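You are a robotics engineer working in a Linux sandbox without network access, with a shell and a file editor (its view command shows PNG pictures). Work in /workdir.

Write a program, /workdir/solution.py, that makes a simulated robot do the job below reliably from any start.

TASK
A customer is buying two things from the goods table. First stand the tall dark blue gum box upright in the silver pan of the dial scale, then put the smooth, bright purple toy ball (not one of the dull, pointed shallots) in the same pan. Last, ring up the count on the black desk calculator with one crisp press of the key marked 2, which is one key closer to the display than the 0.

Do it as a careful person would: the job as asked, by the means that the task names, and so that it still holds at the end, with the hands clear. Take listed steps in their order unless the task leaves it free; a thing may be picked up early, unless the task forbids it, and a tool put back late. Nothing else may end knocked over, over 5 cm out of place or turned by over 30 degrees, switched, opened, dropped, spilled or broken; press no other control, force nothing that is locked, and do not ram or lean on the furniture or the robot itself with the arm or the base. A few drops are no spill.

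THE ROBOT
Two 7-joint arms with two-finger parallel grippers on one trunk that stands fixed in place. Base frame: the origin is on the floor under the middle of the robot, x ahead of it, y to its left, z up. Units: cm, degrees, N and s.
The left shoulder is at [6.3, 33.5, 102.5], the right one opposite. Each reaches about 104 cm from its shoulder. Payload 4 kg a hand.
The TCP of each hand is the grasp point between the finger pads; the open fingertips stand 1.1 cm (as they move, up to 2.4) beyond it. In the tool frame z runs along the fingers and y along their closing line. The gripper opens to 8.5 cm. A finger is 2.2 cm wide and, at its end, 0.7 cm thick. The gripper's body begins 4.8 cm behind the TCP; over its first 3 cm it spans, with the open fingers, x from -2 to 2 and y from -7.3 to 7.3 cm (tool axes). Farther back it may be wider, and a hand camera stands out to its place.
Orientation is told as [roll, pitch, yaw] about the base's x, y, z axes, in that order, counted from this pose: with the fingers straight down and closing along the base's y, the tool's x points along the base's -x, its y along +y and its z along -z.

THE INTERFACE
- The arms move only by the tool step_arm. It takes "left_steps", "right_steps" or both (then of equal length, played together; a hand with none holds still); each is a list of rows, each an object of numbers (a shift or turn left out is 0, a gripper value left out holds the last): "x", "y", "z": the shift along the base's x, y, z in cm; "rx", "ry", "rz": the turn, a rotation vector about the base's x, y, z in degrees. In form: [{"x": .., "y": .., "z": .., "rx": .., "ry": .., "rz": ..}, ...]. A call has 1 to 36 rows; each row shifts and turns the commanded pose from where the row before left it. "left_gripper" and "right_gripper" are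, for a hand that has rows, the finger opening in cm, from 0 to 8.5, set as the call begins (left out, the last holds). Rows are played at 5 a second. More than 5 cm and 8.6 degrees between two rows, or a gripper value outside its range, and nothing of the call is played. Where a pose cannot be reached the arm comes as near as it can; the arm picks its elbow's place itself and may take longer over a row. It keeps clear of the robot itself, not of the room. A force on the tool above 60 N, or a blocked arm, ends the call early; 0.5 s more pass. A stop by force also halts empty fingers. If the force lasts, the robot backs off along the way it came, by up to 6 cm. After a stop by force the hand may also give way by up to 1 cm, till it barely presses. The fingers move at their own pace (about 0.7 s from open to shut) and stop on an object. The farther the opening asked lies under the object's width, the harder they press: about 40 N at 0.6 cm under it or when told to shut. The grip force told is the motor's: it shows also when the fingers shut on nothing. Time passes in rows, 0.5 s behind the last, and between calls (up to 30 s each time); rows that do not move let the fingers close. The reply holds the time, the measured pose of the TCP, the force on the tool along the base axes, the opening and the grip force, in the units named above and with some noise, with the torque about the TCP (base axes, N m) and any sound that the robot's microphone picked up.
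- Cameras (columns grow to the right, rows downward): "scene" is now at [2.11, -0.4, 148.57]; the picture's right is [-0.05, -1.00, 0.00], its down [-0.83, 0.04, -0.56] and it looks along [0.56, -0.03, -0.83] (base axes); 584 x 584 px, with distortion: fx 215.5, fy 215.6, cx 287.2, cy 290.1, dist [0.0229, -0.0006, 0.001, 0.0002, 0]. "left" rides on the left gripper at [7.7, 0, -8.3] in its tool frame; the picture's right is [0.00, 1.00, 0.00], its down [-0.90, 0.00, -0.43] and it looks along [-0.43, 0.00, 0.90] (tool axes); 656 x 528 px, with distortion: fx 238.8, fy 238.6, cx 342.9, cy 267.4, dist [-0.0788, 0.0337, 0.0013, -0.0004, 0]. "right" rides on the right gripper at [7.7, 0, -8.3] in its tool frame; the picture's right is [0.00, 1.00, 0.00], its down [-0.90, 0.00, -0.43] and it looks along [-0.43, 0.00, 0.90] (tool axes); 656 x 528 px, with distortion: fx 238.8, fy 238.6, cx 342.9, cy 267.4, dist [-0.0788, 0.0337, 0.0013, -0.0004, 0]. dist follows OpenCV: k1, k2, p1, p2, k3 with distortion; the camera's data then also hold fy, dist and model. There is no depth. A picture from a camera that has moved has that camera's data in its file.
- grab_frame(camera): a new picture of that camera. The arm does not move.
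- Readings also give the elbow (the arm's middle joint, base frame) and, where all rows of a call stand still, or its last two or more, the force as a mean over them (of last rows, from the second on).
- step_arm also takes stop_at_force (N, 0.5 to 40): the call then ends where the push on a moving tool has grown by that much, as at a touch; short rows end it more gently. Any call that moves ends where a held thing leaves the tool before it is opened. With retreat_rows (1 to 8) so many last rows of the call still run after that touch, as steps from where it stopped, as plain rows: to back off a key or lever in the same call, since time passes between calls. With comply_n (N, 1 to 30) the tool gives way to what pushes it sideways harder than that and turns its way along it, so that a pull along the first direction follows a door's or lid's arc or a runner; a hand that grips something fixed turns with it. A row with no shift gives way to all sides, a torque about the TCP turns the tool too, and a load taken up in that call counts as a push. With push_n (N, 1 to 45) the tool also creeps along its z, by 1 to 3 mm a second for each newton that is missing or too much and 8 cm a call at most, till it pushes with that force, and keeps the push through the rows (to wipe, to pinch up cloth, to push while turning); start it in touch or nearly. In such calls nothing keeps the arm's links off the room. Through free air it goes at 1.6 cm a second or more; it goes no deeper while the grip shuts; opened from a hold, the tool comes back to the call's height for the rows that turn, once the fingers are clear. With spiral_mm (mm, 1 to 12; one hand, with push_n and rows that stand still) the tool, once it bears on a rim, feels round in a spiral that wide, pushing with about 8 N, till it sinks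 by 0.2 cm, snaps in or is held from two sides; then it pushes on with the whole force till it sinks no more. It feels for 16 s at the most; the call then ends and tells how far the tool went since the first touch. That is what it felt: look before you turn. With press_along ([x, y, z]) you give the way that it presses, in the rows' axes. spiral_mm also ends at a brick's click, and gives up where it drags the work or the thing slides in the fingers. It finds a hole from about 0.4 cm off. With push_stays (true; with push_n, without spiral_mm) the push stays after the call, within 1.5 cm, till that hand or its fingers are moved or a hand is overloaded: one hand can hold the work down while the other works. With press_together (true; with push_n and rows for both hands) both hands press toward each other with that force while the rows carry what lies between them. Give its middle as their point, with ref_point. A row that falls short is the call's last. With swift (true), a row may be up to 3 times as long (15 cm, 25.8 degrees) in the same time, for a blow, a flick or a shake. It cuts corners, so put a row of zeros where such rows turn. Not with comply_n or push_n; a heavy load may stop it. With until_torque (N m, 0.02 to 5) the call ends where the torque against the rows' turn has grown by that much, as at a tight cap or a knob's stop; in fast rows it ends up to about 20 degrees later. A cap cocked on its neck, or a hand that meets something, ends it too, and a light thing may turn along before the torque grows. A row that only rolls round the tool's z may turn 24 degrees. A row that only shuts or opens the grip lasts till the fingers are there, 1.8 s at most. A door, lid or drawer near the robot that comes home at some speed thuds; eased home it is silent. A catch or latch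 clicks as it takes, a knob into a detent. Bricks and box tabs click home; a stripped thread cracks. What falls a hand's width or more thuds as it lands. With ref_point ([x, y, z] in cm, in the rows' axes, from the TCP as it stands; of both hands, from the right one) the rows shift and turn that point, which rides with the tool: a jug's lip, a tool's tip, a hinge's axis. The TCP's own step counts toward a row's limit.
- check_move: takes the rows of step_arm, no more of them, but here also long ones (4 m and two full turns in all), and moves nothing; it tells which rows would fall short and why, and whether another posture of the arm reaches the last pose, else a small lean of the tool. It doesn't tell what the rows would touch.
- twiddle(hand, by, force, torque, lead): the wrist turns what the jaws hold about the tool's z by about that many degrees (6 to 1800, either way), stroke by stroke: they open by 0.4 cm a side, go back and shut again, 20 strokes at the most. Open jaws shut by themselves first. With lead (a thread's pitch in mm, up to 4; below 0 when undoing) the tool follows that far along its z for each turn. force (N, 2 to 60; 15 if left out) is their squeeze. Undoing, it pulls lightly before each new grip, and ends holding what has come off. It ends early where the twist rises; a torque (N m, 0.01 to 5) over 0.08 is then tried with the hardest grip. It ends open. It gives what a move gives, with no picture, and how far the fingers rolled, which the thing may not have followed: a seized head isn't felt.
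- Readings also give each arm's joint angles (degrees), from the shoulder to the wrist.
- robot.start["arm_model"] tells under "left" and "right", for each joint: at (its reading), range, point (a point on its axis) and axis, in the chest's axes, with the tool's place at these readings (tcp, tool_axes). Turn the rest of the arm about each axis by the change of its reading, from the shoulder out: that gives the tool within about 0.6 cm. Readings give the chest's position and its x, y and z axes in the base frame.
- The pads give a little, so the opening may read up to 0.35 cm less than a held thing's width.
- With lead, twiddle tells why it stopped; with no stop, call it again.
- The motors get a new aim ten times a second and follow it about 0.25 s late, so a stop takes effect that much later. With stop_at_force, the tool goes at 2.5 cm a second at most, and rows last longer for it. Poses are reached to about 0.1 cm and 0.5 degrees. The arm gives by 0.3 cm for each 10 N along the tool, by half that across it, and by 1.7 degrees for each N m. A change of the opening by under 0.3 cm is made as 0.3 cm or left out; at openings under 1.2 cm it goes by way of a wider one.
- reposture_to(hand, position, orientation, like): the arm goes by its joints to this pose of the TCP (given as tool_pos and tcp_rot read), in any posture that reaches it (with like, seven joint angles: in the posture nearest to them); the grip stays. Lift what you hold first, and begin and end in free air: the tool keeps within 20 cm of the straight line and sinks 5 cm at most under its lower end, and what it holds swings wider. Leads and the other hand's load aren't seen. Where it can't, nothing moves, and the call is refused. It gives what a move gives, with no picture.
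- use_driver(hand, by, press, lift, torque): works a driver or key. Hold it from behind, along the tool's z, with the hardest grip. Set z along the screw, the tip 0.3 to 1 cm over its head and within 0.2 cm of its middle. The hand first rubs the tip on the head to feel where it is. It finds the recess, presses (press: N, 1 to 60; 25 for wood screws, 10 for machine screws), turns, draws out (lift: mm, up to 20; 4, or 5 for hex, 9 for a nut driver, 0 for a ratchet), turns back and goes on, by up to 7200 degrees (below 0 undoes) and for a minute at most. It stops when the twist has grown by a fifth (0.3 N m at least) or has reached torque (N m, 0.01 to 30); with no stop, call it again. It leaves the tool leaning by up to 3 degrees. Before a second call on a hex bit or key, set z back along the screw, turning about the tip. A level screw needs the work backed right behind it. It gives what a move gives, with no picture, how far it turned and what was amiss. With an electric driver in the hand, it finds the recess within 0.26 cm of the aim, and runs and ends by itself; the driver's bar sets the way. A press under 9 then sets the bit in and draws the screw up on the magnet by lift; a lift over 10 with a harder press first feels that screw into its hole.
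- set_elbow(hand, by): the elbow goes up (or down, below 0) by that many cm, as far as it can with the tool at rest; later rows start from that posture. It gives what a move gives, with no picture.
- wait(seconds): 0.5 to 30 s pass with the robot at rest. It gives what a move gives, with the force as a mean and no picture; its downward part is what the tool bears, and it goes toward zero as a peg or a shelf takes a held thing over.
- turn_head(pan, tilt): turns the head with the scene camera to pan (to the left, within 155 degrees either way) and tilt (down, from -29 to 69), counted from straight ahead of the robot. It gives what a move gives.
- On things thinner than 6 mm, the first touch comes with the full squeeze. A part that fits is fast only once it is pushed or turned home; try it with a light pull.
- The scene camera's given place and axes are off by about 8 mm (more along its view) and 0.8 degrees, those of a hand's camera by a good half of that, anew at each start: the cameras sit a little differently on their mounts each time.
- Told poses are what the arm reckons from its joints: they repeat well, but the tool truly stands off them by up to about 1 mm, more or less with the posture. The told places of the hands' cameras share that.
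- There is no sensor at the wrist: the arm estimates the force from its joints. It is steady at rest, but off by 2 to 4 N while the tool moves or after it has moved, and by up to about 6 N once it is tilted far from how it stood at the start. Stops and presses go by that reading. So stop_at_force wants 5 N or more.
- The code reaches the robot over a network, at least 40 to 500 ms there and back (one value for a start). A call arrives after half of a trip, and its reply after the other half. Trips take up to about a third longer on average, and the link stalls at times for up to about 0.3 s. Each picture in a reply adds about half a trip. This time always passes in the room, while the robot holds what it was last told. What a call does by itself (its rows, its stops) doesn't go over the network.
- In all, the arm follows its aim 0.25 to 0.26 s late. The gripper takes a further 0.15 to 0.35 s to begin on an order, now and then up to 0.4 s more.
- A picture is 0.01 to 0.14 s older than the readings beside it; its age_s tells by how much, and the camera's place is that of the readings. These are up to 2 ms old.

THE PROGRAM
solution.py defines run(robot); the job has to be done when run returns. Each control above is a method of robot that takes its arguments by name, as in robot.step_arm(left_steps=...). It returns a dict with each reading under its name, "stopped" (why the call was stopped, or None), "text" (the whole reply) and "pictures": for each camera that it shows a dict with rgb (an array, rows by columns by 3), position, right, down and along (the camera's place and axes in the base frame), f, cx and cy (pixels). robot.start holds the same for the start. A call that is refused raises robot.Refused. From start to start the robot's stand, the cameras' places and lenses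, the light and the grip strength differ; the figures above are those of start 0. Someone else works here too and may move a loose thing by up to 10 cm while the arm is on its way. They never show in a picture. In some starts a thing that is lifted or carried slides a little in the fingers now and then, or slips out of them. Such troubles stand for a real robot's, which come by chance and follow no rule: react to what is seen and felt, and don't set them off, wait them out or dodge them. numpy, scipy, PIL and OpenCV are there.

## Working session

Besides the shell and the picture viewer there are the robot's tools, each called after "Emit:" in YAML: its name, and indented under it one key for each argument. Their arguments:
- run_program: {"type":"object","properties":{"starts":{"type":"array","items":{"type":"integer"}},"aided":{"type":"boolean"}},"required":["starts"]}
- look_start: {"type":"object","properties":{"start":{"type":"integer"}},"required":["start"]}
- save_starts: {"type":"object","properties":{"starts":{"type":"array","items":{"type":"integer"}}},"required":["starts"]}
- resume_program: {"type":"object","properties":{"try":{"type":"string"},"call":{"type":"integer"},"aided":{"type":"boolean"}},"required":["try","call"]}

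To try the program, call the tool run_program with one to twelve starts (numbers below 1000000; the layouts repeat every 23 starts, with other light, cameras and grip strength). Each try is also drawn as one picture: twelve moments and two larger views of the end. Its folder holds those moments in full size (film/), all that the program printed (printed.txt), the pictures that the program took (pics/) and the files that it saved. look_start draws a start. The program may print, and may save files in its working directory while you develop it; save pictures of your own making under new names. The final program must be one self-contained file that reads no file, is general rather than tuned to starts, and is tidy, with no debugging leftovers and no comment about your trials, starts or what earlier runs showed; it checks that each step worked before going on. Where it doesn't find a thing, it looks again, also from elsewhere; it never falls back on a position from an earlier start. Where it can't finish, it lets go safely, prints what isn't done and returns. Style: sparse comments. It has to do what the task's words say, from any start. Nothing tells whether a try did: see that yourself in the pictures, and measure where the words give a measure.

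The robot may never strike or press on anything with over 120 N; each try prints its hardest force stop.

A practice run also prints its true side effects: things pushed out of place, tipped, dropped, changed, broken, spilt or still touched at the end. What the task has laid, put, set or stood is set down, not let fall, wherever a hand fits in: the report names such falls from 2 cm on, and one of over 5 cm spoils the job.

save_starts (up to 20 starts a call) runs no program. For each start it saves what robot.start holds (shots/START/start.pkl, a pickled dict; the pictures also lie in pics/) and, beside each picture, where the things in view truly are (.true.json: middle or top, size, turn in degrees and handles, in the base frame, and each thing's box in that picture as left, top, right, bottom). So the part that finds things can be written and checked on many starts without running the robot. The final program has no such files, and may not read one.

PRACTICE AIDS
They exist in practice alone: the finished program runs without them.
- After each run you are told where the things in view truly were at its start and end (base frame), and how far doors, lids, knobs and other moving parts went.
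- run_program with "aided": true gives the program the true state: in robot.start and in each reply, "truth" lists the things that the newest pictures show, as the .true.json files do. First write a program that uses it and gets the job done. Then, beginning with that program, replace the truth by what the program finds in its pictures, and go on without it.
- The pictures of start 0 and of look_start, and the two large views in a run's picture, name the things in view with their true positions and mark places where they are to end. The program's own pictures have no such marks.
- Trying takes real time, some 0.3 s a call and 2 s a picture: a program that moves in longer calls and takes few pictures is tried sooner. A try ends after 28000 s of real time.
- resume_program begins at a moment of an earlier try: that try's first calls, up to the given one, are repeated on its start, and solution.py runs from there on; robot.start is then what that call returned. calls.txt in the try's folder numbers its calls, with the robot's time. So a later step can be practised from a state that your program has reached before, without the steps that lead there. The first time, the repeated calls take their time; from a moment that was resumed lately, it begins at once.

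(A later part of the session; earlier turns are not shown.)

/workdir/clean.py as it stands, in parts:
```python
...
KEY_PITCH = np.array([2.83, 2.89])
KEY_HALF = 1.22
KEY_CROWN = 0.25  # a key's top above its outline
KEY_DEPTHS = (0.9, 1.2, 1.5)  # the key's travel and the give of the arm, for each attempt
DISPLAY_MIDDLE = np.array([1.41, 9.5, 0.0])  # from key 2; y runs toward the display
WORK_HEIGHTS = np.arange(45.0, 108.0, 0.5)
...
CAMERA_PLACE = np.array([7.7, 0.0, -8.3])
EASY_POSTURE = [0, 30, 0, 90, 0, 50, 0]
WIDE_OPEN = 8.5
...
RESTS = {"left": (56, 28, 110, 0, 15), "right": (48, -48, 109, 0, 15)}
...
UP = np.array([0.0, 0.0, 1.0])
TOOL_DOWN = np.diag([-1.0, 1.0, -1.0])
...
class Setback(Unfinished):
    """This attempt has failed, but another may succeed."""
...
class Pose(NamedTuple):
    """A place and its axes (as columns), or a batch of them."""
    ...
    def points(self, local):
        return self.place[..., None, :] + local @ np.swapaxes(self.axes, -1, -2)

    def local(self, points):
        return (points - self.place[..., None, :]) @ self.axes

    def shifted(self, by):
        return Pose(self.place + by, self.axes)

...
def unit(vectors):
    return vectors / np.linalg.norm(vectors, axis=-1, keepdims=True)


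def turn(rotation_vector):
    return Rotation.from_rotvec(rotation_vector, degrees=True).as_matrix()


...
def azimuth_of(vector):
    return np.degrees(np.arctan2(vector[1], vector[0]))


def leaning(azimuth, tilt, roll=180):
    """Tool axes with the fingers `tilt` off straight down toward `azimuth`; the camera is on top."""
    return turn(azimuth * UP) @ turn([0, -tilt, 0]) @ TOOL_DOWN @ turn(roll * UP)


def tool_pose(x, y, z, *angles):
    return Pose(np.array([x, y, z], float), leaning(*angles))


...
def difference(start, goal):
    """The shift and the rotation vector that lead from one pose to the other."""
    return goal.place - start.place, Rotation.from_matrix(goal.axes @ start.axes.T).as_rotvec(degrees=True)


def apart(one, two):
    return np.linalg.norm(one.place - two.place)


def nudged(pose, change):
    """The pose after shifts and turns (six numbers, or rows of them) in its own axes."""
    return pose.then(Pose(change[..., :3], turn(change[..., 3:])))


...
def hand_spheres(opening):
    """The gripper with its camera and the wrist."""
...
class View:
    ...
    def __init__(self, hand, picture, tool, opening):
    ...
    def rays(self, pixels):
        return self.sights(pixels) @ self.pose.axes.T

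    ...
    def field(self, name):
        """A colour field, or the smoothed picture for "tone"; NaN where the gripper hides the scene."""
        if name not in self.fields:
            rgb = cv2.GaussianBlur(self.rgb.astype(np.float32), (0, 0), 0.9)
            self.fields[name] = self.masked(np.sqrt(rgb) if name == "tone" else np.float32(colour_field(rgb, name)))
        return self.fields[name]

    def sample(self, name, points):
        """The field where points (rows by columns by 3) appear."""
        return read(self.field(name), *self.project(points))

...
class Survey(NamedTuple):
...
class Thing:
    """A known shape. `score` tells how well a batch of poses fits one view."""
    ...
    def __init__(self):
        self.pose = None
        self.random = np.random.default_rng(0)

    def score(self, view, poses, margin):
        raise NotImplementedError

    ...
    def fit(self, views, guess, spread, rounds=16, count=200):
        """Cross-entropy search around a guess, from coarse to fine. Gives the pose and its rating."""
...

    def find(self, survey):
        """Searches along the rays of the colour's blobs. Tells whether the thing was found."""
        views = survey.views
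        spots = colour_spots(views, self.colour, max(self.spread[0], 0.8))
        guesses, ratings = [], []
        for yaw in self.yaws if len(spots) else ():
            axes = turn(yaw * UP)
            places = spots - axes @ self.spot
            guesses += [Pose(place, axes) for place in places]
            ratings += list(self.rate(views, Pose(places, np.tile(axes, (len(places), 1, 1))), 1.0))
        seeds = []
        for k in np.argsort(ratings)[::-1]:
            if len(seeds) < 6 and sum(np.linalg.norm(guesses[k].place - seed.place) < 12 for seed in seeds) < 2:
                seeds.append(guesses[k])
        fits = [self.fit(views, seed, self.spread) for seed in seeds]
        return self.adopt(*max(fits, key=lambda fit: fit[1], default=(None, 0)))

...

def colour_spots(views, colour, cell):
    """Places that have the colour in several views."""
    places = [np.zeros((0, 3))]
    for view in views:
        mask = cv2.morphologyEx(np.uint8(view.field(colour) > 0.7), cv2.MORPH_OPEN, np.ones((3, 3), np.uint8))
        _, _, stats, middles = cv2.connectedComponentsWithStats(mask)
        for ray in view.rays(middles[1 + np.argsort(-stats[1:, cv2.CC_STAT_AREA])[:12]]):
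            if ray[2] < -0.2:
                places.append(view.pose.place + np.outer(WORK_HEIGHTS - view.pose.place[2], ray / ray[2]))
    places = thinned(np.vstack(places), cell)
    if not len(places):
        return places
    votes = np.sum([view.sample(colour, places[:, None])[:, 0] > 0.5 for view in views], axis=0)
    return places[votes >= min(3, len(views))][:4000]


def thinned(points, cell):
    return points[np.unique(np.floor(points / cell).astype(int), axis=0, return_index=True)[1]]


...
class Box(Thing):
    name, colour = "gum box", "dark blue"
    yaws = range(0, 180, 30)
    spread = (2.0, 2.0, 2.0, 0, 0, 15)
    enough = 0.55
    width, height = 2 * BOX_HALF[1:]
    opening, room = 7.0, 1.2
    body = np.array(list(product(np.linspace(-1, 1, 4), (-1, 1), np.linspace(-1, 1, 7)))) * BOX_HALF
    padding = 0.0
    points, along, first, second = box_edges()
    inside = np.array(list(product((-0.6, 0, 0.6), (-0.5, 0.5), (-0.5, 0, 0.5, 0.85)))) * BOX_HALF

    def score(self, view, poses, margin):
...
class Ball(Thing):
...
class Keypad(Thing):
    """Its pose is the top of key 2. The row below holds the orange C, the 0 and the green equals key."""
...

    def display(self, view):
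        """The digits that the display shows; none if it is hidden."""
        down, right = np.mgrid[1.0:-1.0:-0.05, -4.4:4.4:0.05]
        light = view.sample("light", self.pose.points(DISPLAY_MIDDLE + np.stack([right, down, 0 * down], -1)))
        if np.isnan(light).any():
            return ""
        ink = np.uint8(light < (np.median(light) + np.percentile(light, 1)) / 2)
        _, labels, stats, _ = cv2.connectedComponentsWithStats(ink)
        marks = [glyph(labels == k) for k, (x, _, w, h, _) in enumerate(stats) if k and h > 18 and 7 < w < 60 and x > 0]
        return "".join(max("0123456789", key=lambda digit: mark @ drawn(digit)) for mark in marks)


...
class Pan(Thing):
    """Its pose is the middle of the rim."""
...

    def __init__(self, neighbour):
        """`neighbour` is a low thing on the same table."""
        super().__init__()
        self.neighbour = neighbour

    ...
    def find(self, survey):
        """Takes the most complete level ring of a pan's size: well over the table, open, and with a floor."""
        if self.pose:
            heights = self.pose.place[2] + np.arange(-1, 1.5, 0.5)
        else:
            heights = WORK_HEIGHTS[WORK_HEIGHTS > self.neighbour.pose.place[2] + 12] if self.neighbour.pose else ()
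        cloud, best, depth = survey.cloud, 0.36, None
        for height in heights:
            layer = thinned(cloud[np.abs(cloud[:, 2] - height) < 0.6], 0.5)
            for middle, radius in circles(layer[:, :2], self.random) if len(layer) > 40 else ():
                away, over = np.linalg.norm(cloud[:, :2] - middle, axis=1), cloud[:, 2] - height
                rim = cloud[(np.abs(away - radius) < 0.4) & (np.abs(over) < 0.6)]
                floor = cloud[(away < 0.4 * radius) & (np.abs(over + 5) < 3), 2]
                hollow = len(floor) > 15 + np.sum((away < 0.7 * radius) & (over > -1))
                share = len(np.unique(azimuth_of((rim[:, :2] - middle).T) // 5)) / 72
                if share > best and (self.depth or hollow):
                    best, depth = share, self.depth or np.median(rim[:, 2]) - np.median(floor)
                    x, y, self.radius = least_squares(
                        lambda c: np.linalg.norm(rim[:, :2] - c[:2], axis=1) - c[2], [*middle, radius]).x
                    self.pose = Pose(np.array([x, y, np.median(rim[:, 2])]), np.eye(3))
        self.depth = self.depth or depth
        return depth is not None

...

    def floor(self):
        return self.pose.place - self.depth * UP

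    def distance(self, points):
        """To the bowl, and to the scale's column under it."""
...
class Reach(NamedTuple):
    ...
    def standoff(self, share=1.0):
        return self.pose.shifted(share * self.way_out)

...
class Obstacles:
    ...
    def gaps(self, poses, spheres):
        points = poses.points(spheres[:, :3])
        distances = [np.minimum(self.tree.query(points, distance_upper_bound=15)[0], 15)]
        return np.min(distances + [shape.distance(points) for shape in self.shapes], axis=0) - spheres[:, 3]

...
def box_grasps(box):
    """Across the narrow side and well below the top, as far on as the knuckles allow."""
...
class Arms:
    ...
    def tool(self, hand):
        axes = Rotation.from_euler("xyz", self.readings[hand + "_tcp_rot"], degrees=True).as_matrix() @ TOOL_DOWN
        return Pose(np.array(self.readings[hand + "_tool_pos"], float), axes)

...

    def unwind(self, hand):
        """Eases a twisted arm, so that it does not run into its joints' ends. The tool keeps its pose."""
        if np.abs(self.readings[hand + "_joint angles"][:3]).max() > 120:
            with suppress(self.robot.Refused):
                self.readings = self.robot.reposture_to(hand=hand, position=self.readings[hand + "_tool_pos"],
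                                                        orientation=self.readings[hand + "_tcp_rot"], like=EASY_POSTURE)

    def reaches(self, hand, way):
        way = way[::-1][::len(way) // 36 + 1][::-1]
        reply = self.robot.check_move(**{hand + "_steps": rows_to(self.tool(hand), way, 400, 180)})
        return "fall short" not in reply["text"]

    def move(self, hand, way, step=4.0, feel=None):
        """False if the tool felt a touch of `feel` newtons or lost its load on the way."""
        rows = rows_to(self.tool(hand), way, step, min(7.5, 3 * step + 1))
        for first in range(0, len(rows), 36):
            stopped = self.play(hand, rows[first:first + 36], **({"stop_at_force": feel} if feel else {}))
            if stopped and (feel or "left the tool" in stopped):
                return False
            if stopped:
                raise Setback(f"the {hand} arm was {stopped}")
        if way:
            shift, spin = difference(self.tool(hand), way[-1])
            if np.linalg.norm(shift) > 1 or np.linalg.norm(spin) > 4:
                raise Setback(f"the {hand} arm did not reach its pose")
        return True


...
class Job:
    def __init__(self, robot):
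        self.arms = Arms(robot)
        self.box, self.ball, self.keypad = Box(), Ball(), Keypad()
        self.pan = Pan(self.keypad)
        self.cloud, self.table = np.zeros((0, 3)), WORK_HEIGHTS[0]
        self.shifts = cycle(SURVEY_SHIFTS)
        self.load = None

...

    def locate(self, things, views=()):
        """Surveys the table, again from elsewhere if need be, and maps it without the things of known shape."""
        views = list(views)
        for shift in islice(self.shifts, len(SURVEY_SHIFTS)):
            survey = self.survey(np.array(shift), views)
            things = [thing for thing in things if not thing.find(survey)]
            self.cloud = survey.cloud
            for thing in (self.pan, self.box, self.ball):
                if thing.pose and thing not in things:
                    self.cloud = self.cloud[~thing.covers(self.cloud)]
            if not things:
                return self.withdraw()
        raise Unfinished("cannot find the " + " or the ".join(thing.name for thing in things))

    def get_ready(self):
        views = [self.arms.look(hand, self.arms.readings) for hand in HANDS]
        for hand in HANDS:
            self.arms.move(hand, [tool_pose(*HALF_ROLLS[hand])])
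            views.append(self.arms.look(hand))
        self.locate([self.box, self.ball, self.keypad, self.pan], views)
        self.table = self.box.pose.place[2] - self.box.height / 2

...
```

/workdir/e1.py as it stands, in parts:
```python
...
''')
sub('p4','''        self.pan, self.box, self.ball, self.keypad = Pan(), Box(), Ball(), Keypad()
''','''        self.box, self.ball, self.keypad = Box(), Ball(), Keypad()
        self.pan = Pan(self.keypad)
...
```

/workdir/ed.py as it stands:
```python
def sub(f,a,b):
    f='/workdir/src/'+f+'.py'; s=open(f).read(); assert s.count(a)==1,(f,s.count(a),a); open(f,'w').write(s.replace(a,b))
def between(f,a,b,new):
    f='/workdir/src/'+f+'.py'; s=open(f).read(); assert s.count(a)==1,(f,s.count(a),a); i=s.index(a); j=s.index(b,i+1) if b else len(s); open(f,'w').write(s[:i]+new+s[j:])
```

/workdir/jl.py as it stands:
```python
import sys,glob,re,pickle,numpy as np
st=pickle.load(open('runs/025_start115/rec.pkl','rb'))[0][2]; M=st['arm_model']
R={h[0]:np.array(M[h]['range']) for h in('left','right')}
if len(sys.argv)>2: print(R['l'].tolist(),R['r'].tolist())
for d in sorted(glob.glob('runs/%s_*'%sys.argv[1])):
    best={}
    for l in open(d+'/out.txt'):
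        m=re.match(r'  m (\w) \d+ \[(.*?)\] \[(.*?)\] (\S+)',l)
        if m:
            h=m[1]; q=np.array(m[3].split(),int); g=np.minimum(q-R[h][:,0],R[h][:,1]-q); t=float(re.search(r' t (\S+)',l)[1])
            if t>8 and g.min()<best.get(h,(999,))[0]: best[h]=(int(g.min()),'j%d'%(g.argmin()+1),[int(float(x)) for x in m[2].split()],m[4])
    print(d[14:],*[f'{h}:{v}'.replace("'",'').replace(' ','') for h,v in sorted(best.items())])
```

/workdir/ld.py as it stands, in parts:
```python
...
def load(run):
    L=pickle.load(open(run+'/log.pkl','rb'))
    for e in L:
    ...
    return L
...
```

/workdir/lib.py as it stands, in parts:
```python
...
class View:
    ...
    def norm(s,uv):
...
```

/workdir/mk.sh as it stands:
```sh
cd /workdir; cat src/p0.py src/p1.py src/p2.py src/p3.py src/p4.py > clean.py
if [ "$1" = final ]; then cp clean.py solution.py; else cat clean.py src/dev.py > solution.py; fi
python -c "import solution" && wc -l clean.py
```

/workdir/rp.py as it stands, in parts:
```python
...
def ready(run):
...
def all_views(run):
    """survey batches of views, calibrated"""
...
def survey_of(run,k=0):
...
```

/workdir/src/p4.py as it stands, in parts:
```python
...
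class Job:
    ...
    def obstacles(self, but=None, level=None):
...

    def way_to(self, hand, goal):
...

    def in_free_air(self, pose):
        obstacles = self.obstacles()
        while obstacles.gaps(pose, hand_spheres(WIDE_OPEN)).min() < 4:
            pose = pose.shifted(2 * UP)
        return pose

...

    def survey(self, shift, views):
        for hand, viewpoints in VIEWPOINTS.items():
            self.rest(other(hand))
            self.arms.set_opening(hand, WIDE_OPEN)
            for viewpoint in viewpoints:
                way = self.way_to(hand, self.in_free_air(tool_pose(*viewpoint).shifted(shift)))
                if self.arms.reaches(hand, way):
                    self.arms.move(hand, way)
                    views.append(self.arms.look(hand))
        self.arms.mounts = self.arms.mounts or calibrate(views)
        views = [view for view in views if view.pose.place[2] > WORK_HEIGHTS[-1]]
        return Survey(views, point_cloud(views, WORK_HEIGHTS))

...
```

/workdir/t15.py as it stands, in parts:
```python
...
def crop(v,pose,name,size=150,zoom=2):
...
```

```bash
cd /workdir && for s in 108 109 110 111 112 113 114 116 117; do echo -n "$s "; awk '/^R 130/{exit} /  m r/{l=$0} END{print l}' runs/025_start$s/out.txt | tr -s ' ' | cut -c1-62| tr -d '\n'; grep "  m r.* 64\.[0-9]* *\]" runs/025_start$s/out.txt | head -1 | tr -s ' ' | grep -o "\] \[[^]]*\]"; done; grep -h "^U" runs/02[2345]*/out.txt | head -5; python - <<'E'
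import pickle,glob
for f in sorted(glob.glob('runs/02[23]*/rec.pkl')):
    for n,kw,r in pickle.load(open(f,'rb')):
        if n=='reposture_to': print(kw, r['text'][:300]); raise SystemExit
E
```

```text
108  m r 9 [ 48. -48. 109.1] [-54 22 2 102 -60 84 126] 8.53 0.0 t ] [-34 82 -40 121 3 -33 73]
109  m r 10 [ 48. -48. 109.1] [-54 24 2 98 -58 88 127] 8.53 0.1 t ] [-19 72 -34 109 3 -12 65]
110  m r 9 [ 47.9 -47.9 109. ] [-93 34 -57 100 -37 63 108] 8.53 0.] [-19 73 -31 118 7 -32 52]
111  m r 9 [ 48.1 -48.1 109.1] [-23 26 47 104 -70 101 134] 8.51 0.] [ 37 82 58 120 -123 83 141]
112  m r 9 [ 48. -48.1 109. ] [-22 24 48 106 -70 98 133] 8.53 0.0 ] [ 34 75 50 113 -118 70 139]
113  m r 9 [ 48. -48.1 109. ] [-39 21 23 106 -66 88 129] 8.51 0.0 ] [ 28 80 43 123 -137 84 153]
114  m r 9 [ 48. -48. 109.1] [-63 24 -10 99 -56 82 124] 8.53 0.0 t] [-17 69 -28 115 14 -20 48]
116  m r 9 [ 48. -48. 109.1] [-27 27 41 101 -68 101 134] 8.52 0.1 ] [ 37 77 49 118 -126 75 144]
117  m r 9 [ 48. -48. 109.] [-24 28 46 101 -69 103 135] 8.5 0.1 t ] [ 44 81 58 112 -122 75 129]
```

```bash
cd /workdir && cat > e3.py <<'E'
from ed import *
sub('p0','EASY_POSTURE = [0, 30, 0, 90, 0, 50, 0]','ELBOW_OUT = [-75, 40, -60, 95, -30, 60, 100]  # joint angles that leave the wrist the most play')
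between('p3','    def unwind(self, hand):','    def reaches(','''    def unwind(self, hand, pose):
        """By the joints to this pose, with the elbow out. It needs free air."""
        twist = np.abs(np.subtract(self.readings[hand + "_joint angles"], ELBOW_OUT)).max()
        if twist > 30 or not self.is_at(hand, pose):
            angles = Rotation.from_matrix(pose.axes @ TOOL_DOWN).as_euler("xyz", degrees=True)
            with suppress(self.robot.Refused):
                self.readings = self.robot.reposture_to(hand=hand, position=pose.place.tolist(),
                                                        orientation=angles.tolist(), like=ELBOW_OUT)

    def is_at(self, hand, pose):
        shift, spin = difference(self.tool(hand), pose)
        return np.linalg.norm(shift) < 1 and np.linalg.norm(spin) < 4

''')
sub('p3','''        if way:
            shift, spin = difference(self.tool(hand), way[-1])
            if np.linalg.norm(shift) > 1 or np.linalg.norm(spin) > 4:
                raise Setback(f"the {hand} arm did not reach its pose")
''','''        if way and not self.is_at(hand, way[-1]):
            raise Setback(f"the {hand} arm did not reach its pose")
''')
between('p4','    def in_free_air(self, pose):','    def survey(','''    def clearance(self, pose):
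        return self.obstacles().gaps(pose, hand_spheres(WIDE_OPEN)).min()

    def in_free_air(self, pose):
        while self.clearance(pose) < 4:
            pose = pose.shifted(2 * UP)
        return pose

    def rest(self, hand):
        """Out of the way, with the camera on the pan once that is found."""
        pose = tool_pose(*RESTS[hand])
        if not self.pan.pose:
            self.arms.move(hand, [pose])
            return
        pose = self.in_free_air(Pose(pose.place, leaning(azimuth_of(self.pan.pose.place - pose.place), 62)))
        if not self.arms.is_at(hand, pose):
            try:
                self.arms.move(hand, self.way_to(hand, pose))
            except Setback:
                if self.clearance(self.arms.tool(hand)) < 8:
                    raise
        self.arms.unwind(hand, pose)

''')
E
python e3.py && sh mk.sh
```

```text
1179 clean.py
```

Emit:
run_program:
  starts: [115,120,121,122,123,124]

```text
start 115: the program ran to its end; ended at 203 s after 117 calls; force stops 0; side effects: none; picture: runs/026_start115/film.png
truly, at the start (base frame, cm): mint gum box middle [82.4, -4.3, 69.7], turned -130.0 degrees; scale pan middle [73.8, -22.5, 89.7], turned -132.0 degrees; toy ball middle [58.0, -18.6, 63.2], turned -134.0 degrees; calculator two key middle [84.6, 16.5, 63.4], slid to -0.0 (shut 0.0, open 0.2)
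truly, at the end (base frame, cm): mint gum box middle [74.2, -22.3, 95.6], turned -129.0 degrees; scale pan middle [73.8, -22.5, 89.6], turned -132.0 degrees; toy ball middle [70.2, -27.1, 89.0], turned -145.0 degrees; calculator two key middle [84.6, 16.5, 63.4], slid to -0.0 (shut 0.0, open 0.2); price card middle [73.9, -22.6, 87.3], its own corners [[73.5, -17.3, 87.3], [69.3, -25.3, 87.3], [74.3, -27.9, 87.3], [78.5, -19.9, 87.3]], 100% lying open
truly, parts that move: calculator two key slides from 0 (shut) to 2 (open) mm: -0 at the start, -0 to -0 on the way, -0 at the end; scale needle turns from -60 (shut) to 420 (open) degrees: -0.1 at the start, -0.1 to 16.7 on the way, 11 at the end; calculator clear key slides from 0 (shut) to 2 (open) mm: -0 at the start, -0 to -0 on the way, -0 at the end; calculator zero key slides from 0 (shut) to 2 (open) mm: -0 at the start, -0 to -0 on the way, -0 at the end; calculator one key slides from 0 (shut) to 2 (open) mm: -0 at the start, -0 to -0 on the way, -0 at the end; calculator plus key slides from 0 (shut) to 2 (open) mm: -0 at the start, -0 to -0 on the way, -0 at the end; scale platform slides from -2 (shut) to 16 (open) mm: -0 at the start, -0 to -0 on the way, -0 at the end; calculator equals key slides from 0 (shut) to 2 (open) mm: -0 at the start, -0 to -0 on the way, -0 at the end

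start 120: the program ran to its end; ended at 204 s after 115 calls; force stops 0; side effects: none; picture: runs/026_start120/film.png
truly, at the start (base frame, cm): mint gum box middle [80.5, 0.8, 69.7], turned -129.0 degrees; scale pan middle [72.4, -17.6, 89.7], turned -131.0 degrees; toy ball middle [56.6, -14.2, 63.2], turned -133.0 degrees; calculator two key middle [82.2, 21.6, 63.4], slid to -0.0 (shut 0.0, open 0.2); price card middle [72.4, -17.6, 87.4], its own corners [[71.9, -12.3, 87.3], [67.9, -20.4, 87.3], [72.9, -22.9, 87.3], [76.9, -14.8, 87.3]], 100% lying open
truly, at the end (base frame, cm): mint gum box middle [72.8, -17.0, 95.6], turned -127.0 degrees; scale pan middle [72.4, -17.6, 89.6], turned -131.0 degrees; toy ball middle [68.7, -22.5, 89.0], turned -134.0 degrees; calculator two key middle [82.3, 21.6, 63.4], slid to -0.0 (shut 0.0, open 0.2); price card middle [72.3, -17.5, 87.3], its own corners [[71.8, -12.3, 87.3], [67.9, -20.3, 87.3], [72.9, -22.8, 87.3], [76.8, -14.7, 87.3]], 100% lying open
truly, parts that move: calculator two key slides from 0 (shut) to 2 (open) mm: -0 at the start, -0 to -0 on the way, -0 at the end; scale needle turns from -60 (shut) to 420 (open) degrees: -0.1 at the start, -0.1 to 17.6 on the way, 11 at the end; calculator clear key slides from 0 (shut) to 2 (open) mm: -0 at the start, -0 to -0 on the way, -0 at the end; calculator zero key slides from 0 (shut) to 2 (open) mm: -0 at the start, -0 to -0 on the way, -0 at the end; calculator equals key slides from 0 (shut) to 2 (open) mm: -0 at the start, -0 to -0 on the way, -0 at the end; calculator plus key slides from 0 (shut) to 2 (open) mm: -0 at the start, -0 to -0 on the way, -0 at the end; scale platform slides from -2 (shut) to 16 (open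) mm: -0 at the start, -0 to -0 on the way, -0 at the end; ribbed bucket handle turns from 0 (shut) to 120 (open) degrees: -0 at the start, -0 to -0 on the way, -0 at the end

start 121: the program ran to its end; ended at 214 s after 117 calls; force stops 0; side effects: none; picture: runs/026_start121/film.png
truly, at the start (base frame, cm): mint gum box middle [83.7, 3.9, 69.7], turned -125.0 degrees; scale pan middle [76.6, -14.9, 89.7], turned -127.0 degrees; toy ball middle [60.6, -12.3, 63.2], turned -129.0 degrees; calculator two key middle [84.2, 24.8, 63.4], slid to -0.0 (shut 0.0, open 0.2)
truly, at the end (base frame, cm): mint gum box middle [77.1, -14.4, 95.6], turned -122.0 degrees; scale pan middle [76.6, -14.9, 89.6], turned -127.0 degrees; toy ball middle [73.2, -19.7, 89.0], turned -132.0 degrees; calculator two key middle [84.2, 24.8, 63.4], slid to -0.0 (shut 0.0, open 0.2)
truly, parts that move: calculator two key slides from 0 (shut) to 2 (open) mm: -0 at the start, -0 to -0 on the way, -0 at the end; scale needle turns from -60 (shut) to 420 (open) degrees: -0.1 at the start, -0.1 to 17.3 on the way, 11 at the end; calculator clear key slides from 0 (shut) to 2 (open) mm: -0 at the start, -0 to -0 on the way, -0 at the end; calculator plus key slides from 0 (shut) to 2 (open) mm: -0 at the start, -0 to -0 on the way, -0 at the end; calculator equals key slides from 0 (shut) to 2 (open) mm: -0 at the start, -0 to -0 on the way, -0 at the end; scale platform slides from -2 (shut) to 16 (open) mm: -0 at the start, -0 to -0 on the way, -0 at the end; calculator zero key slides from 0 (shut) to 2 (open) mm: -0 at the start, -0 to -0 on the way, -0 at the end; ribbed bucket handle turns from 0 (shut) to 120 (open) degrees: -0 at the start,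 -0 to -0 on the way, -0 at the end

start 122: the program ran to its end; ended at 142 s after 84 calls; force stops 0; side effects: none; picture: runs/026_start122/film.png
truly, at the start (base frame, cm): mint gum box middle [77.8, -8.0, 69.7], turned -135.0 degrees; scale pan middle [67.6, -25.3, 89.7], turned -137.0 degrees; toy ball middle [52.3, -20.0, 63.2], turned -139.0 degrees; calculator two key middle [82.0, 12.6, 63.4], slid to -0.0 (shut 0.0, open 0.2); price card middle [67.6, -25.3, 87.4], its own corners [[67.8, -20.0, 87.3], [62.8, -27.5, 87.3], [67.5, -30.5, 87.3], [72.5, -23.0, 87.3]], 100% lying open
truly, at the end (base frame, cm): mint gum box middle [68.1, -24.8, 95.6], turned -135.0 degrees; scale pan middle [67.6, -25.3, 89.6], turned -137.0 degrees; toy ball middle [52.3, -20.0, 63.2], turned -139.0 degrees; calculator two key middle [82.0, 12.6, 63.4], slid to -0.0 (shut 0.0, open 0.2); beaker middle [49.0, -12.5, 66.4], turned -139.0 degrees; scale needle middle [62.1, -18.1, 74.3], turned to 10.7 degrees (shut -60.0, open 420.0); jug middle [57.7, -6.4, 71.4], turned -27.0 degrees; dial scale middle [68.2, -24.8, 72.6], turned -137.0 degrees; price card middle [67.7, -25.3, 87.3], its own corners [[67.9, -20.0, 87.3], [62.9, -27.5, 87.3], [67.6, -30.6, 87.3], [72.5, -23.1, 87.3]], 100% lying open; fruit drops bag middle [35.5, -30.1, 57.6]; salt heap middle [34.8, -30.2, 52.0], slid to -0.01 (shut -7.7, open 0.6); vanilla sugar pouch middle [68.4, -2.6, 62.3]; shallot middle [65.1, 4.6, 63.1], turned 1.0 degrees; ginger jar lid middle [82.7, -18.3, 81.6], turned -139.0 degrees; ginger jar middle [82.7, -18.3, 72.1], turned -139.0 degrees; shallot middle [67.9, 7.1, 63.0], turned -69.0 degrees
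truly, parts that move: calculator two key slides from 0 (shut) to 2 (open) mm: -0 at the start, -0 to -0 on the way, -0 at the end; scale needle turns from -60 (shut) to 420 (open) degrees: -0.1 at the start, -0.1 to 10.7 on the way, 10.7 at the end; calculator clear key slides from 0 (shut) to 2 (open) mm: -0 at the start, -0 to -0 on the way, -0 at the end; calculator one key slides from 0 (shut) to 2 (open) mm: -0 at the start, -0 to -0 on the way, -0 at the end; calculator zero key slides from 0 (shut) to 2 (open) mm: -0 at the start, -0 to -0 on the way, -0 at the end; calculator four key slides from 0 (shut) to 2 (open) mm: -0 at the start, -0 to -0 on the way, -0 at the end; calculator equals key slides from 0 (shut) to 2 (open) mm: -0 at the start, -0 to -0 on the way, -0 at the end; calculator plus key slides from 0 (shut) to 2 (open) mm: -0 at the start, -0 to -0 on the way, -0 at the end
Stopped: the right arm did not reach its pose. Not done: put the toy ball in the pan; press the 2 once.
The hands could not withdraw: the right arm did not reach its pose.

start 123: the program ran to its end; ended at 320 s after 159 calls; force stops 0; side effects: none; picture: runs/026_start123/film.png
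truly, at the start (base frame, cm): mint gum box middle [82.9, -6.3, 69.7], turned -136.0 degrees; scale pan middle [72.5, -23.5, 89.7], turned -138.0 degrees; toy ball middle [57.2, -18.0, 63.2], turned -140.0 degrees; calculator two key middle [87.3, 14.2, 63.4], slid to -0.0 (shut 0.0, open 0.2)
truly, at the end (base frame, cm): mint gum box middle [73.1, -22.9, 95.6], turned -134.0 degrees; scale pan middle [72.5, -23.5, 89.6], turned -138.0 degrees; toy ball middle [67.9, -27.8, 89.0], turned -134.0 degrees; calculator two key middle [87.3, 14.1, 63.4], slid to -0.0 (shut 0.0, open 0.2); price card middle [72.4, -23.5, 87.3], its own corners [[72.6, -18.2, 87.3], [67.6, -25.6, 87.3], [72.3, -28.8, 87.3], [77.3, -21.3, 87.3]], 100% lying open
truly, parts that move: calculator two key slides from 0 (shut) to 2 (open) mm: -0 at the start, -0 to -0 on the way, -0 at the end; scale needle turns from -60 (shut) to 420 (open) degrees: -0.1 at the start, -0.1 to 16.5 on the way, 11 at the end; calculator clear key slides from 0 (shut) to 2 (open) mm: -0 at the start, -0 to -0 on the way, -0 at the end; calculator zero key slides from 0 (shut) to 2 (open) mm: -0 at the start, -0 to -0 on the way, -0 at the end; calculator plus key slides from 0 (shut) to 2 (open) mm: -0 at the start, -0 to -0 on the way, -0 at the end; calculator equals key slides from 0 (shut) to 2 (open) mm: -0 at the start, -0 to -0 on the way, -0 at the end; scale platform slides from -2 (shut) to 16 (open) mm: -0 at the start, -0 to -0 on the way, -0 at the end; ribbed bucket handle turns from 0 (shut) to 120 (open) degrees: -0 at the start, -0 to -0 on the way, -0 at the end

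start 124: the program ran to its end; ended at 229 s after 117 calls; force stops 0; side effects: none; picture: runs/026_start124/film.png
truly, at the start (base frame, cm): mint gum box middle [84.8, -8.8, 69.7], turned -135.0 degrees; scale pan middle [74.6, -26.1, 89.7], turned -137.0 degrees; toy ball middle [59.3, -20.9, 63.2], turned -139.0 degrees; calculator two key middle [88.9, 11.7, 63.4], slid to -0.0 (shut 0.0, open 0.2)
truly, at the end (base frame, cm): mint gum box middle [75.3, -25.7, 95.6], turned -134.0 degrees; scale pan middle [74.6, -26.1, 89.6], turned -137.0 degrees; toy ball middle [71.2, -29.7, 89.0], turned -142.0 degrees; calculator two key middle [89.0, 11.7, 63.4], slid to -0.0 (shut 0.0, open 0.2); price card middle [74.6, -26.1, 87.3], its own corners [[74.8, -20.8, 87.3], [69.8, -28.3, 87.3], [74.5, -31.4, 87.3], [79.4, -23.8, 87.3]], 100% lying open
truly, parts that move: calculator two key slides from 0 (shut) to 2 (open) mm: -0 at the start, -0 to -0 on the way, -0 at the end; scale needle turns from -60 (shut) to 420 (open) degrees: -0.1 at the start, -0.1 to 15.9 on the way, 11 at the end; calculator clear key slides from 0 (shut) to 2 (open) mm: -0 at the start, -0 to -0 on the way, -0 at the end; calculator plus key slides from 0 (shut) to 2 (open) mm: -0 at the start, -0 to -0 on the way, -0 at the end; calculator equals key slides from 0 (shut) to 2 (open) mm: -0 at the start, -0 to -0 on the way, -0 at the end; scale platform slides from -2 (shut) to 16 (open) mm: -0 at the start, -0 to -0 on the way, -0 at the end; ribbed bucket handle turns from 0 (shut) to 120 (open) degrees: -0 at the start, -0 to -0 on the way, -0 at the end; zero screw turns from -90 (shut) to 90 (open) degrees: -0 at the start, -0 to -0 on the way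, -0 at the end
```

```bash
cd /workdir && sed -i "s/(Box|Bal|Key)\\\\.\[06-9\]|Key.1|stop/(Box|Bal|Key|Pan)\\\\.[03-9]|Key.1|stop|<U/" sm.py && python sm.py 026 | cut -c1-260; python jl.py 026; grep -h "^U" runs/026*/out.txt | tr -s ' ' | head -6; for s in 122 123; do awk '/^R 130/{f=1} f&&/  m r|  c |^S|^U/{print}' runs/026_start$s/out.txt | tr -s ' ' | head -8 | sed 's/hand out of reach, approached as far as the arm can//; s/(1 is at the shoulder)//' | cut -c1-200; done
```

```text
start115 LOC D0 click D2
start120 LOC D0 click D2
start121 LOC D0 click D2
start122 LOC short short <S the right arm did not reach its pose> <S the right arm did not reach its pose> <S the right arm did not reach its pose>
   >> Stopped: the right arm did not reach its pose. Not done: put the toy ball in the pan; press the 2 once.
The hands could not withdraw: the right arm did not reach its pose.
start123 LOC [none] <S no hand has room and reach to bring the gum box to the pan> LOC <S the right arm did not reach its pose> D0 click D2
start124 LOC D0 click D2
115 l:(39,j2,[79,-1,72],7.04) r:(9,j4,[47,-17,76],8.53)
120 l:(22,j7,[77,3,72],7.03) r:(9,j4,[46,-13,75],8.51)
121 l:(38,j2,[80,6,72],7.04) r:(8,j4,[50,-16,75],8.53)
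122 l:(38,j2,[75,-5,72],7.04) r:(0,j4,[46,-21,76],8.52)
123 l:(0,j1,[56,28,110],8.53) r:(0,j1,[48,-45,109],8.53)
124 l:(40,j6,[39,10,112],8.52) r:(11,j4,[50,-27,76],8.52)
U left [-63 41 -62 92 -30 58 96] None
U right [-87 28 -44 102 -47 67 114] None
U left [-66 37 -63 97 -34 52 97] None
U right [-87 32 -47 98 -42 69 112] None
U left [-66 37 -63 98 -34 51 97] None
U right [-87 32 -48 98 -41 69 112] None
 m r 13 [ 46.8 -21.6 78.2] [ 14 33 0 130 1 -4 0] 8.52 0.0 t 127.0 
 m r 7 [ 48.7 -27.3 77.1] [-47 56 -51 120 49 14 31] 8.52 0.0 t 129.6 
 m r 13 [ 45.2 -15.7 77. ] [ 80 53 54 124 -54 14 -22] 8.52 0.1 t 133.7 
 c right hand would fall short: row 1, 2, 3 (row 1: joint 4 at its end ; short by 9.5 cm and 58.0 degrees; another posture of the arm reaches the last pose)
 c right hand would fall short: row 1, 2 (row 1: joint 4 at its end ; short by 10.5 cm and 66.0 degrees; another posture of the arm reaches the last pose)
 m r 16 [ 46.6 -21.3 76.3] [ -6 52 -35 144 -29 -56 23] 8.52 0.1 t 137.8 right : row 6 (row 6: joint 4 at its end ; short by 0.9 cm and 6.0 degrees)
S the right arm did not reach its pose
 m r 11 [ 46.6 -21.6 76.7] [-15 59 -49 144 -37 -63 36] 8.52 0.1 t 139.7 right : row 1 (row 1: joint 4 at its end ; short by 3.5 cm and 4.0 degrees)
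 m r 11 [ 51.5 -19.6 78.7] [ 25 35 13 121 -70 8 69] 8.53 0.0 t 227.3 
 m r 3 [ 49.9 -21.9 77.7] [-25 48 -44 132 -42 -27 72] 8.53 0.1 t 230.6 
 m r 8 [ 49.9 -13.8 77.6] [ 11 54 -46 113 -92 -64 36] 8.53 0.0 t 234.0 
 m r 10 [ 49.1 -24.8 76. ] [-39 57 -41 136 1 -27 61] 8.53 0.1 t 237.9 
 m r 7 [ 46.6 -16.8 76. ] [ 6 63 -50 136 -58 -79 24] 8.53 0.0 t 241.1 
 m r 3 [ 46.7 -16.8 76. ] [ 6 63 -50 136 -58 -79 24] 4.32 0.2 t 255.7 
 m r 8 [ 53.3 -20.1 78.3] [ -3 39 -11 116 -55 11 98] 4.32 0.0 t 258.6 
 m r 6 [ 55.9 -19.3 70.4] [ -9 54 -21 111 -54 0 102] 4.32 0.0 t 261.4 
```

```bash
cd /workdir && awk '/^R [0-9]+ 0/{f=1} /^R 130/{exit} f&&/  m |  c |^S|^U|^R/{print}' runs/026_start123/out.txt | tr -s ' ' | sed 's/hand out of reach, approached as far as the arm can//; s/(1 is at the shoulder)//; s/\] [0-9.]* [0-9.]* t [0-9.]*/]/' | cut -c1-150 | head -24
```

```text
R 54 0
S no hand has room and reach to bring the gum box to the pan
 m r 3 [ 48. -48. 109.] [-87 28 -44 102 -46 67 114] 
 m r 7 [ 44.1 -41. 107.1] [-70 0 -47 106 -16 57 45] 
 m r 3 [ 39.9 -32. 110.9] [-64 -5 -57 98 -7 74 13] 
 m r 3 [ 40.1 -21. 107. ] [-59 -15 -62 109 -18 58 11] 
 m r 5 [ 54. -11. 108.9] [-103 -22 -105 94 -34 52 26] 
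 m r 4 [ 67. -20. 111.1] [-135 -34 -113 70 -43 67 27] 
 m r 4 [ 57.9 -28.9 109. ] [-130 -26 -106 86 -36 67 32] 
 m r 3 [ 49.1 -34.1 111. ] [-130 -20 -101 86 -26 79 33] 
 m r 9 [ 48.2 -45. 109.4] [-175 -39 -86 106 -77 117 127] right : row 8 (row 8: joint 1, 6 at its end ; short by 1.4 cm and 6.0 degrees)
S the right arm did not reach its pose
U right [-88 29 -45 102 -46 67 114] None
 m l 3 [ 56.1 28.1 110.1] [-64 45 -69 90 -22 58 90] 
 m l 11 [ 37. 5.1 113. ] [-80 -30 -83 82 -32 90 6] 
 m l 3 [ 43.9 -1. 109. ] [-84 -34 -91 86 -40 71 17] 
 m l 5 [ 60. -9. 108.9] [-110 -44 -106 65 -55 67 23] 
 m l 6 [ 70. 9. 107.] [-128 -46 -106 65 -58 68 27] 
 m l 5 [ 55.9 23. 109. ] [-113 -31 -90 91 -44 66 31] 
 m l 11 [ 56.1 28.1 110.1] [-175 -37 -123 90 -79 111 129] 
U left [-62 41 -61 90 -29 60 97] None
R 54 8 ('left', '[80. -3.7 72.7]', 'az -44 tilt 56', '[-0.7 0.7 8.5]', 'gap 0.10')
R 9 3 ('left', '[ 70.4 -20.6 98.4]', 'az -44 tilt 56', '[0. 0. 4.]', 'gap 0.00')
 m l 3 [ 56. 28. 110.] [-62 41 -61 90 -29 60 97] 
```

```bash
cd /workdir && export OMP_NUM_THREADS=1 OPENBLAS_NUM_THREADS=1 && cat > t18.py <<'E'
from rp import *
from clean import *
for run in sys.argv[1:]:
    j,r=ready('runs/'+run); ob=j.obstacles(but=j.box); G=list(box_grasps(j.box)); S=hand_spheres(7.0)
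    best=[]
    for g in G:
        gaps=np.array([ob.gaps(g.standoff(s),S) for s in (0,.2,.4,.7,1)]); k=np.unravel_index(gaps.argmin(),gaps.shape)
        c=g.standoff((0,.2,.4,.7,1)[k[0]]).points(S[k[1],:3])[0]; p=ob.tree.data[ob.tree.query(c)[1]]
        best.append((gaps.min(),g.hand,k[0],S[k[1]].round(1),j.box.pose.local(p)[0].round(1)))
    best.sort(key=lambda b:-b[0]); print(run,j.box.pose.place.round(1),azimuth_of(j.box.pose.axes[:,0]).round(1)); [print('  %.2f'%b[0],*b[1:]) for b in best[:2]]
    L=j.box.pose.local(j.cloud); near=(np.abs(L[:,0])<12)&(np.abs(L[:,1])<9)&(L[:,2]>0)&(L[:,2]<30)
    n=cKDTree(j.cloud).query_ball_point(j.cloud[near],1.0,return_length=True); print(thinned(L[near][n>=7],2.5).round(1).tolist()[:40])
E
python t18.py 026_start123
```

```text
026_start123 [84.7 61.1 67.7] 131.2
  -0.29 right 0 [ 0.8 -5.7 -2.7  0.8] [-5.1  6.1  7.7]
  -0.29 right 0 [ 0.8 -5.7 -2.7  0.8] [-5.1  6.1  7.7]
[[-11.5, 7.1, 2.5], [-11.4, 6.9, 4.3], [-11.8, 6.7, 5.3], [-11.9, 6.9, 7.7], [-10.2, 8.1, 0.0], [-11.3, 7.6, 3.9], [-8.2, 7.3, 4.7], [-7.6, 7.1, 5.1], [-9.9, 6.8, 7.8], [-7.9, 8.0, 3.4], [-9.2, 7.6, 7.4], [-9.5, 7.5, 7.6], [-6.6, 7.1, 4.4], [-7.4, 7.0, 5.3], [-5.5, 6.7, 7.7], [-6.3, 7.6, 4.3], [-5.7, 7.6, 5.3], [-5.4, 8.2, 7.8], [-2.9, 6.8, 5.0], [-3.2, 6.9, 5.0], [-3.1, 7.0, 7.8], [-4.8, 8.2, 0.0], [-3.5, 8.2, 3.7], [-2.7, 7.7, 7.4], [-4.8, 7.5, 7.5], [-0.8, 7.2, 4.8], [-2.0, 5.7, 6.7], [-2.3, 7.1, 7.8], [-0.7, 8.3, 0.0], [-1.9, 7.6, 4.5], [-1.3, 7.8, 7.3], [2.3, 7.4, 4.2], [2.5, 7.3, 5.5], [1.6, 8.2, 3.2], [2.3, 7.5, 5.4], [5.0, 7.5, 0.0], [2.6, 7.4, 4.5], [3.2, 6.6, 5.0], [4.1, 6.8, 7.6], [2.8, 7.6, 2.4]]
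```

```bash
cd /workdir && export OMP_NUM_THREADS=1 OPENBLAS_NUM_THREADS=1 && grep -h "^A Box" runs/026*/out.txt | tr '\n' ';'; echo; cat > t19.py <<'E'
from rp import *
from clean import *
from t15 import crop
S=survey_of('runs/'+sys.argv[1]); b=Box(); fit=Thing.fit
def spy(s,v,g,sp,**k):
    p,r=fit(s,v,g,sp,**k); print(g.place.round(),'->',p.place.round(1),'%.2f'%r,np.sort([s.score(x,nudged(p,np.zeros((1,6))),0.2)[0] for x in v])[::-1][:7].round(2)); return p,r
Thing.fit=spy; print(len(colour_spots(S.views,b.colour,2.0))); b.find(S)
p=Pose(np.array([84.7,61.1,67.7]),turn(131.2*UP)); V=sorted(S.views,key=lambda v:-b.score(v,nudged(p,np.zeros((1,6))),0.2)[0])[:4]
cv2.imwrite('v/a.png',np.hstack([crop(v,p,'Box',110,1.2) for v in V])[...,::-1])
E
python t19.py 026_start123
```

```text
A Box 0.80 [82.2 -4.2 69.9];A Box 0.83 [80.2 0.8 69.8];A Box 0.80 [83.4 4.1 70.2];A Box 0.78 [77.6 -7.8 69.9];A Box 0.62 [84.7 61.1 67.7];A Box 0.82 [84.5 -8.6 70.1];
3038
[42.  1. 45.] -> [40.5  1.2 34.7] 0.59 [0.69 0.66 0.59 0.41 0.34 0.26 0.15]
[42.  1. 46.] -> [40.5  1.2 34.7] 0.59 [0.69 0.66 0.59 0.42 0.34 0.26 0.15]
[54. -8. 54.] -> [54.5 -8.3 50.6] 0.56 [0.72 0.71 0.45 0.35 0.29 0.2  0.16]
[54. -9. 56.] -> [54.5 -8.3 50.6] 0.56 [0.72 0.71 0.45 0.35 0.28 0.2  0.16]
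[86. 60. 68.] -> [84.7 61.1 67.7] 0.62 [0.7  0.67 0.61 0.49 0.39 0.13 0.13]
[91. -7. 58.] -> [85.9 -6.7 64.7] 0.52 [0.59 0.58 0.5  0.41 0.2  0.2  0.19]
```

View /workdir/v/a.png

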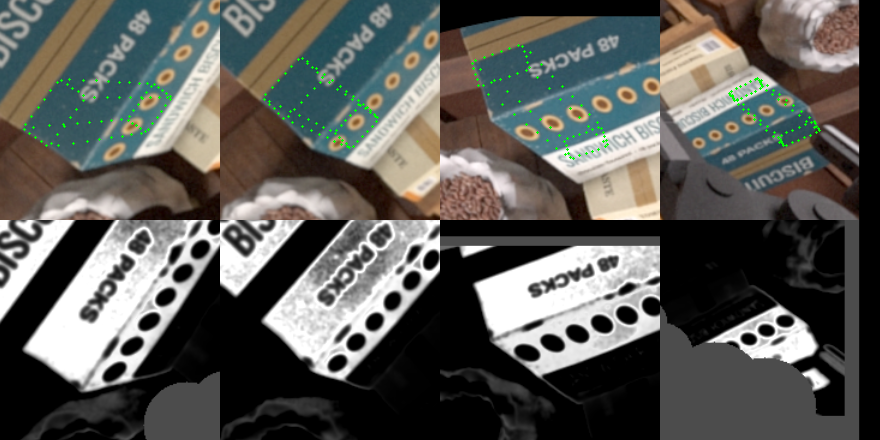

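```bash
cd /workdir && export OMP_NUM_THREADS=1 OPENBLAS_NUM_THREADS=1 && cat > e4.py <<'E'
from ed import *
between('p2','''    def find(self, survey):
        """Searches along''','''        guesses, ratings = [], []''','''    def candidates(self, views, levels):
        """Places along the rays of the colour's blobs."""
        places = [np.zeros((1, 3))]
        for view in views:
            mask = cv2.morphologyEx(np.uint8(view.field(self.colour) > 0.7), cv2.MORPH_OPEN, np.ones((3, 3), np.uint8))
            _, _, stats, middles = cv2.connectedComponentsWithStats(mask)
            for ray in view.rays(middles[1 + np.argsort(-stats[1:, cv2.CC_STAT_AREA])[:12]]):
                if ray[2] < -0.2:
                    places.append(view.pose.place + np.outer(WORK_HEIGHTS - view.pose.place[2], ray / ray[2]))
        return thinned(np.vstack(places), 0.8)

    def find(self, survey, levels):
        """Searches the whole table; `levels` are the heights that things can stand on. Tells whether it is found."""
        views = survey.views
        spots = self.candidates(views, levels)
        spots = spots[sum(view.sample(self.colour, spots[:, None])[:, 0] > 0.5 for view in views) >= 3]
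''')
between('p2','def colour_spots(','def thinned(','')
sub('p2','''    def score(self, view, poses, margin):
        sight = unit(self.points''','''    def candidates(self, views, levels):
        heights = np.add(levels or WORK_HEIGHTS[::16], self.height / 2)
        return np.array(list(product(np.arange(30, 110, 2.0), np.arange(-70, 70, 2.0), heights)))

    def score(self, view, poses, margin):
        sight = unit(self.points''')
sub('p2','spread = (2.0, 2.0, 2.0, 0, 0, 15)','spread = (2.0, 2.0, 0.8, 0, 0, 15)')
between('p2','''    def __init__(self, neighbour):''','    def score(','')
sub('p2','''    def find(self, survey):
        """Takes''','''    def find(self, survey, levels):
        """Takes''')
sub('p2','''        if self.pose:
            heights = self.pose.place[2] + np.arange(-1, 1.5, 0.5)
        else:
            heights = WORK_HEIGHTS[WORK_HEIGHTS > self.neighbour.pose.place[2] + 12] if self.neighbour.pose else ()
''','''        heights = WORK_HEIGHTS[WORK_HEIGHTS > min(levels, default=np.inf) + 14]
        if self.pose:
            heights = self.pose.place[2] + np.arange(-1, 1.5, 0.5)
''')
sub('p2','''    def display(self, view):''','''    def floor(self):
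        return self.pose.place - KEY_HEIGHT * UP

    def display(self, view):''')
sub('p0','KEY_HALF = 1.22\n','KEY_HALF = 1.22\nKEY_HEIGHT = 2.0\n')
sub('p4','''        self.box, self.ball, self.keypad = Box(), Ball(), Keypad()
        self.pan = Pan(self.keypad)
''','''        self.pan, self.box, self.ball, self.keypad = Pan(), Box(), Ball(), Keypad()
''')
sub('p4','[self.box, self.ball, self.keypad, self.pan], views','[self.keypad, self.pan, self.box, self.ball], views')
sub('p4','thing.find(survey)]','thing.find(survey, self.levels())]')
sub('p4','    def locate(self','''    def levels(self):
        return [thing.floor()[2] for thing in (self.keypad, self.pan) if thing.pose]

    def locate(self''')
E
python e4.py && sh mk.sh && grep -h "^A Key" runs/02[456]*/out.txt | sed 's/.* \([0-9.]*\) *\]/\1/' | tr '\n' ' '; cat > t20.py <<'E'
from rp import *
from clean import *
import glob,re
for run in sorted(glob.glob('runs/02[456]_*'))[int(sys.argv[1])::2]:
    V=[v for v in all_views(run)[0] if v.pose.place[2]>WORK_HEIGHTS[-1]]; o=[]
    for T in (Keypad,Box,Ball):
        t=T(); F=[]; fit=Thing.fit
        def spy(s,v,g,sp,**k):
            p,r=fit(s,v,g,sp,**k); F.append((r,p)); return p,r
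        Thing.fit=spy; t.find(Survey(V,None),[61.5,87.4]); Thing.fit=fit
        near=[k for k,(r,p) in enumerate(F) if apart(p,t.pose)<1.5]; far=[r for r,p in F if apart(p,t.pose)>5]
        o.append('%.2f/%.2f #%s'%(max(r for r,_ in F),max(far,default=0),''.join(map(str,near))))
        if T is Box:
            P=t.pose.points(Box.inside)[None]; c=np.array([v.sample('tone',P)[0] for v in V]).reshape(-1,3)**2; f=np.array([v.sample(Box.colour,P)[0] for v in V]).ravel(); c=c[f>.6]
            h=(2*c[:,1]-c[:,0]-c[:,2])/(c.sum(1)+15); o.append('%s hue %.2f %.2f'%(t.pose.place[:2].round(),*np.percentile(h,[50,90])))
    print(run[14:],*o,flush=True)
E
(python t20.py 0 > v/o1.txt & python t20.py 1 > v/o2.txt; wait); echo; sort v/o1.txt v/o2.txt
```

```text
1179 clean.py
63.4 63.5 63.5 63.5 63.4 63.6 63.5 63.5 63.6 63.5 63.7 63.7 63.6 63.5 63.6 63.5 63.5 63.5 63.3 63.7 63.4 63.4 63.9 63.4 63.7 63.6 
100 0.81/0.00 #01 0.90/0.56 #01 [83. -6.] hue -0.05 -0.04 0.67/0.34 #01
101 0.68/0.07 #01 0.84/0.56 #01 [85. -9.] hue -0.05 -0.04 0.69/0.34 #01
102 0.64/0.09 #01 0.92/0.49 #01 [77. -9.] hue -0.05 -0.04 0.68/0.32 #01
103 0.68/0.00 #01 0.91/0.55 #01 [82. -7.] hue -0.05 -0.04 0.69/0.36 #01
104 0.86/0.08 #01 0.90/0.50 #01 [84.  0.] hue -0.05 -0.04 0.71/0.38 #01
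105 0.67/0.10 #01 0.78/0.52 #01 [80.  5.] hue -0.04 -0.03 0.67/0.34 #01
106 0.68/0.10 #01 0.87/0.46 #01 [79.  1.] hue -0.04 -0.03 0.70/0.34 #01
107 0.73/0.08 #01 0.84/0.52 #01 [76.  7.] hue -0.05 -0.04 0.69/0.34 #01
108 0.69/0.00 #01 0.79/0.62 #01 [81. -7.] hue -0.05 -0.03 0.67/0.33 #01
109 0.77/0.08 #01 0.82/0.48 #01 [80.  2.] hue -0.05 -0.03 0.66/0.37 #01
110 0.75/0.09 #01 0.85/0.54 #01 [82. -4.] hue -0.05 -0.04 0.69/0.37 #01
111 0.83/0.08 #01 0.94/0.53 #01 [79. -9.] hue -0.05 -0.03 0.66/0.31 #01
112 0.69/0.10 #01 0.82/0.59 #01 [83. -8.] hue -0.04 -0.03 0.67/0.33 #01
113 0.68/0.06 #01 0.89/0.54 #01 [ 81. -10.] hue -0.04 -0.03 0.64/0.34 #01
114 0.83/0.03 #01 0.89/0.60 #01 [80. -3.] hue -0.04 -0.03 0.68/0.37 #01
115 0.61/0.11 #01 0.79/0.58 #01 [82. -4.] hue -0.05 -0.04 0.65/0.34 #01
115 0.61/0.11 #01 0.80/0.59 #01 [82. -4.] hue -0.05 -0.04 0.65/0.36 #01
116 0.77/0.09 #01 0.89/0.57 #01 [80. -3.] hue -0.05 -0.03 0.67/0.32 #01
117 0.77/0.09 #01 0.91/0.52 #01 [82. -2.] hue -0.04 -0.03 0.69/0.33 #01
118 0.79/0.11 #01 0.86/0.51 #01 [82.  6.] hue -0.04 -0.03 0.65/0.35 #01
119 0.64/0.09 #01 0.82/0.45 #01 [80.  3.] hue -0.04 -0.03 0.65/0.35 #01
120 0.84/0.08 #01 0.83/0.49 #01 [80.  1.] hue -0.04 -0.03 0.68/0.38 #01
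121 0.63/0.10 #01 0.80/0.47 #01 [83.  4.] hue -0.04 -0.02 0.71/0.42 #01
122 0.93/0.10 #01 0.78/0.53 #01 [78. -8.] hue -0.05 -0.04 0.61/0.31 #01
123 0.59/0.00 #01 0.75/0.62 #01 [83. -6.] hue -0.05 -0.04 0.70/0.34 #01
124 0.66/0.08 #01 0.82/0.55 #01 [84. -9.] hue -0.04 -0.03 0.72/0.35 #01
```

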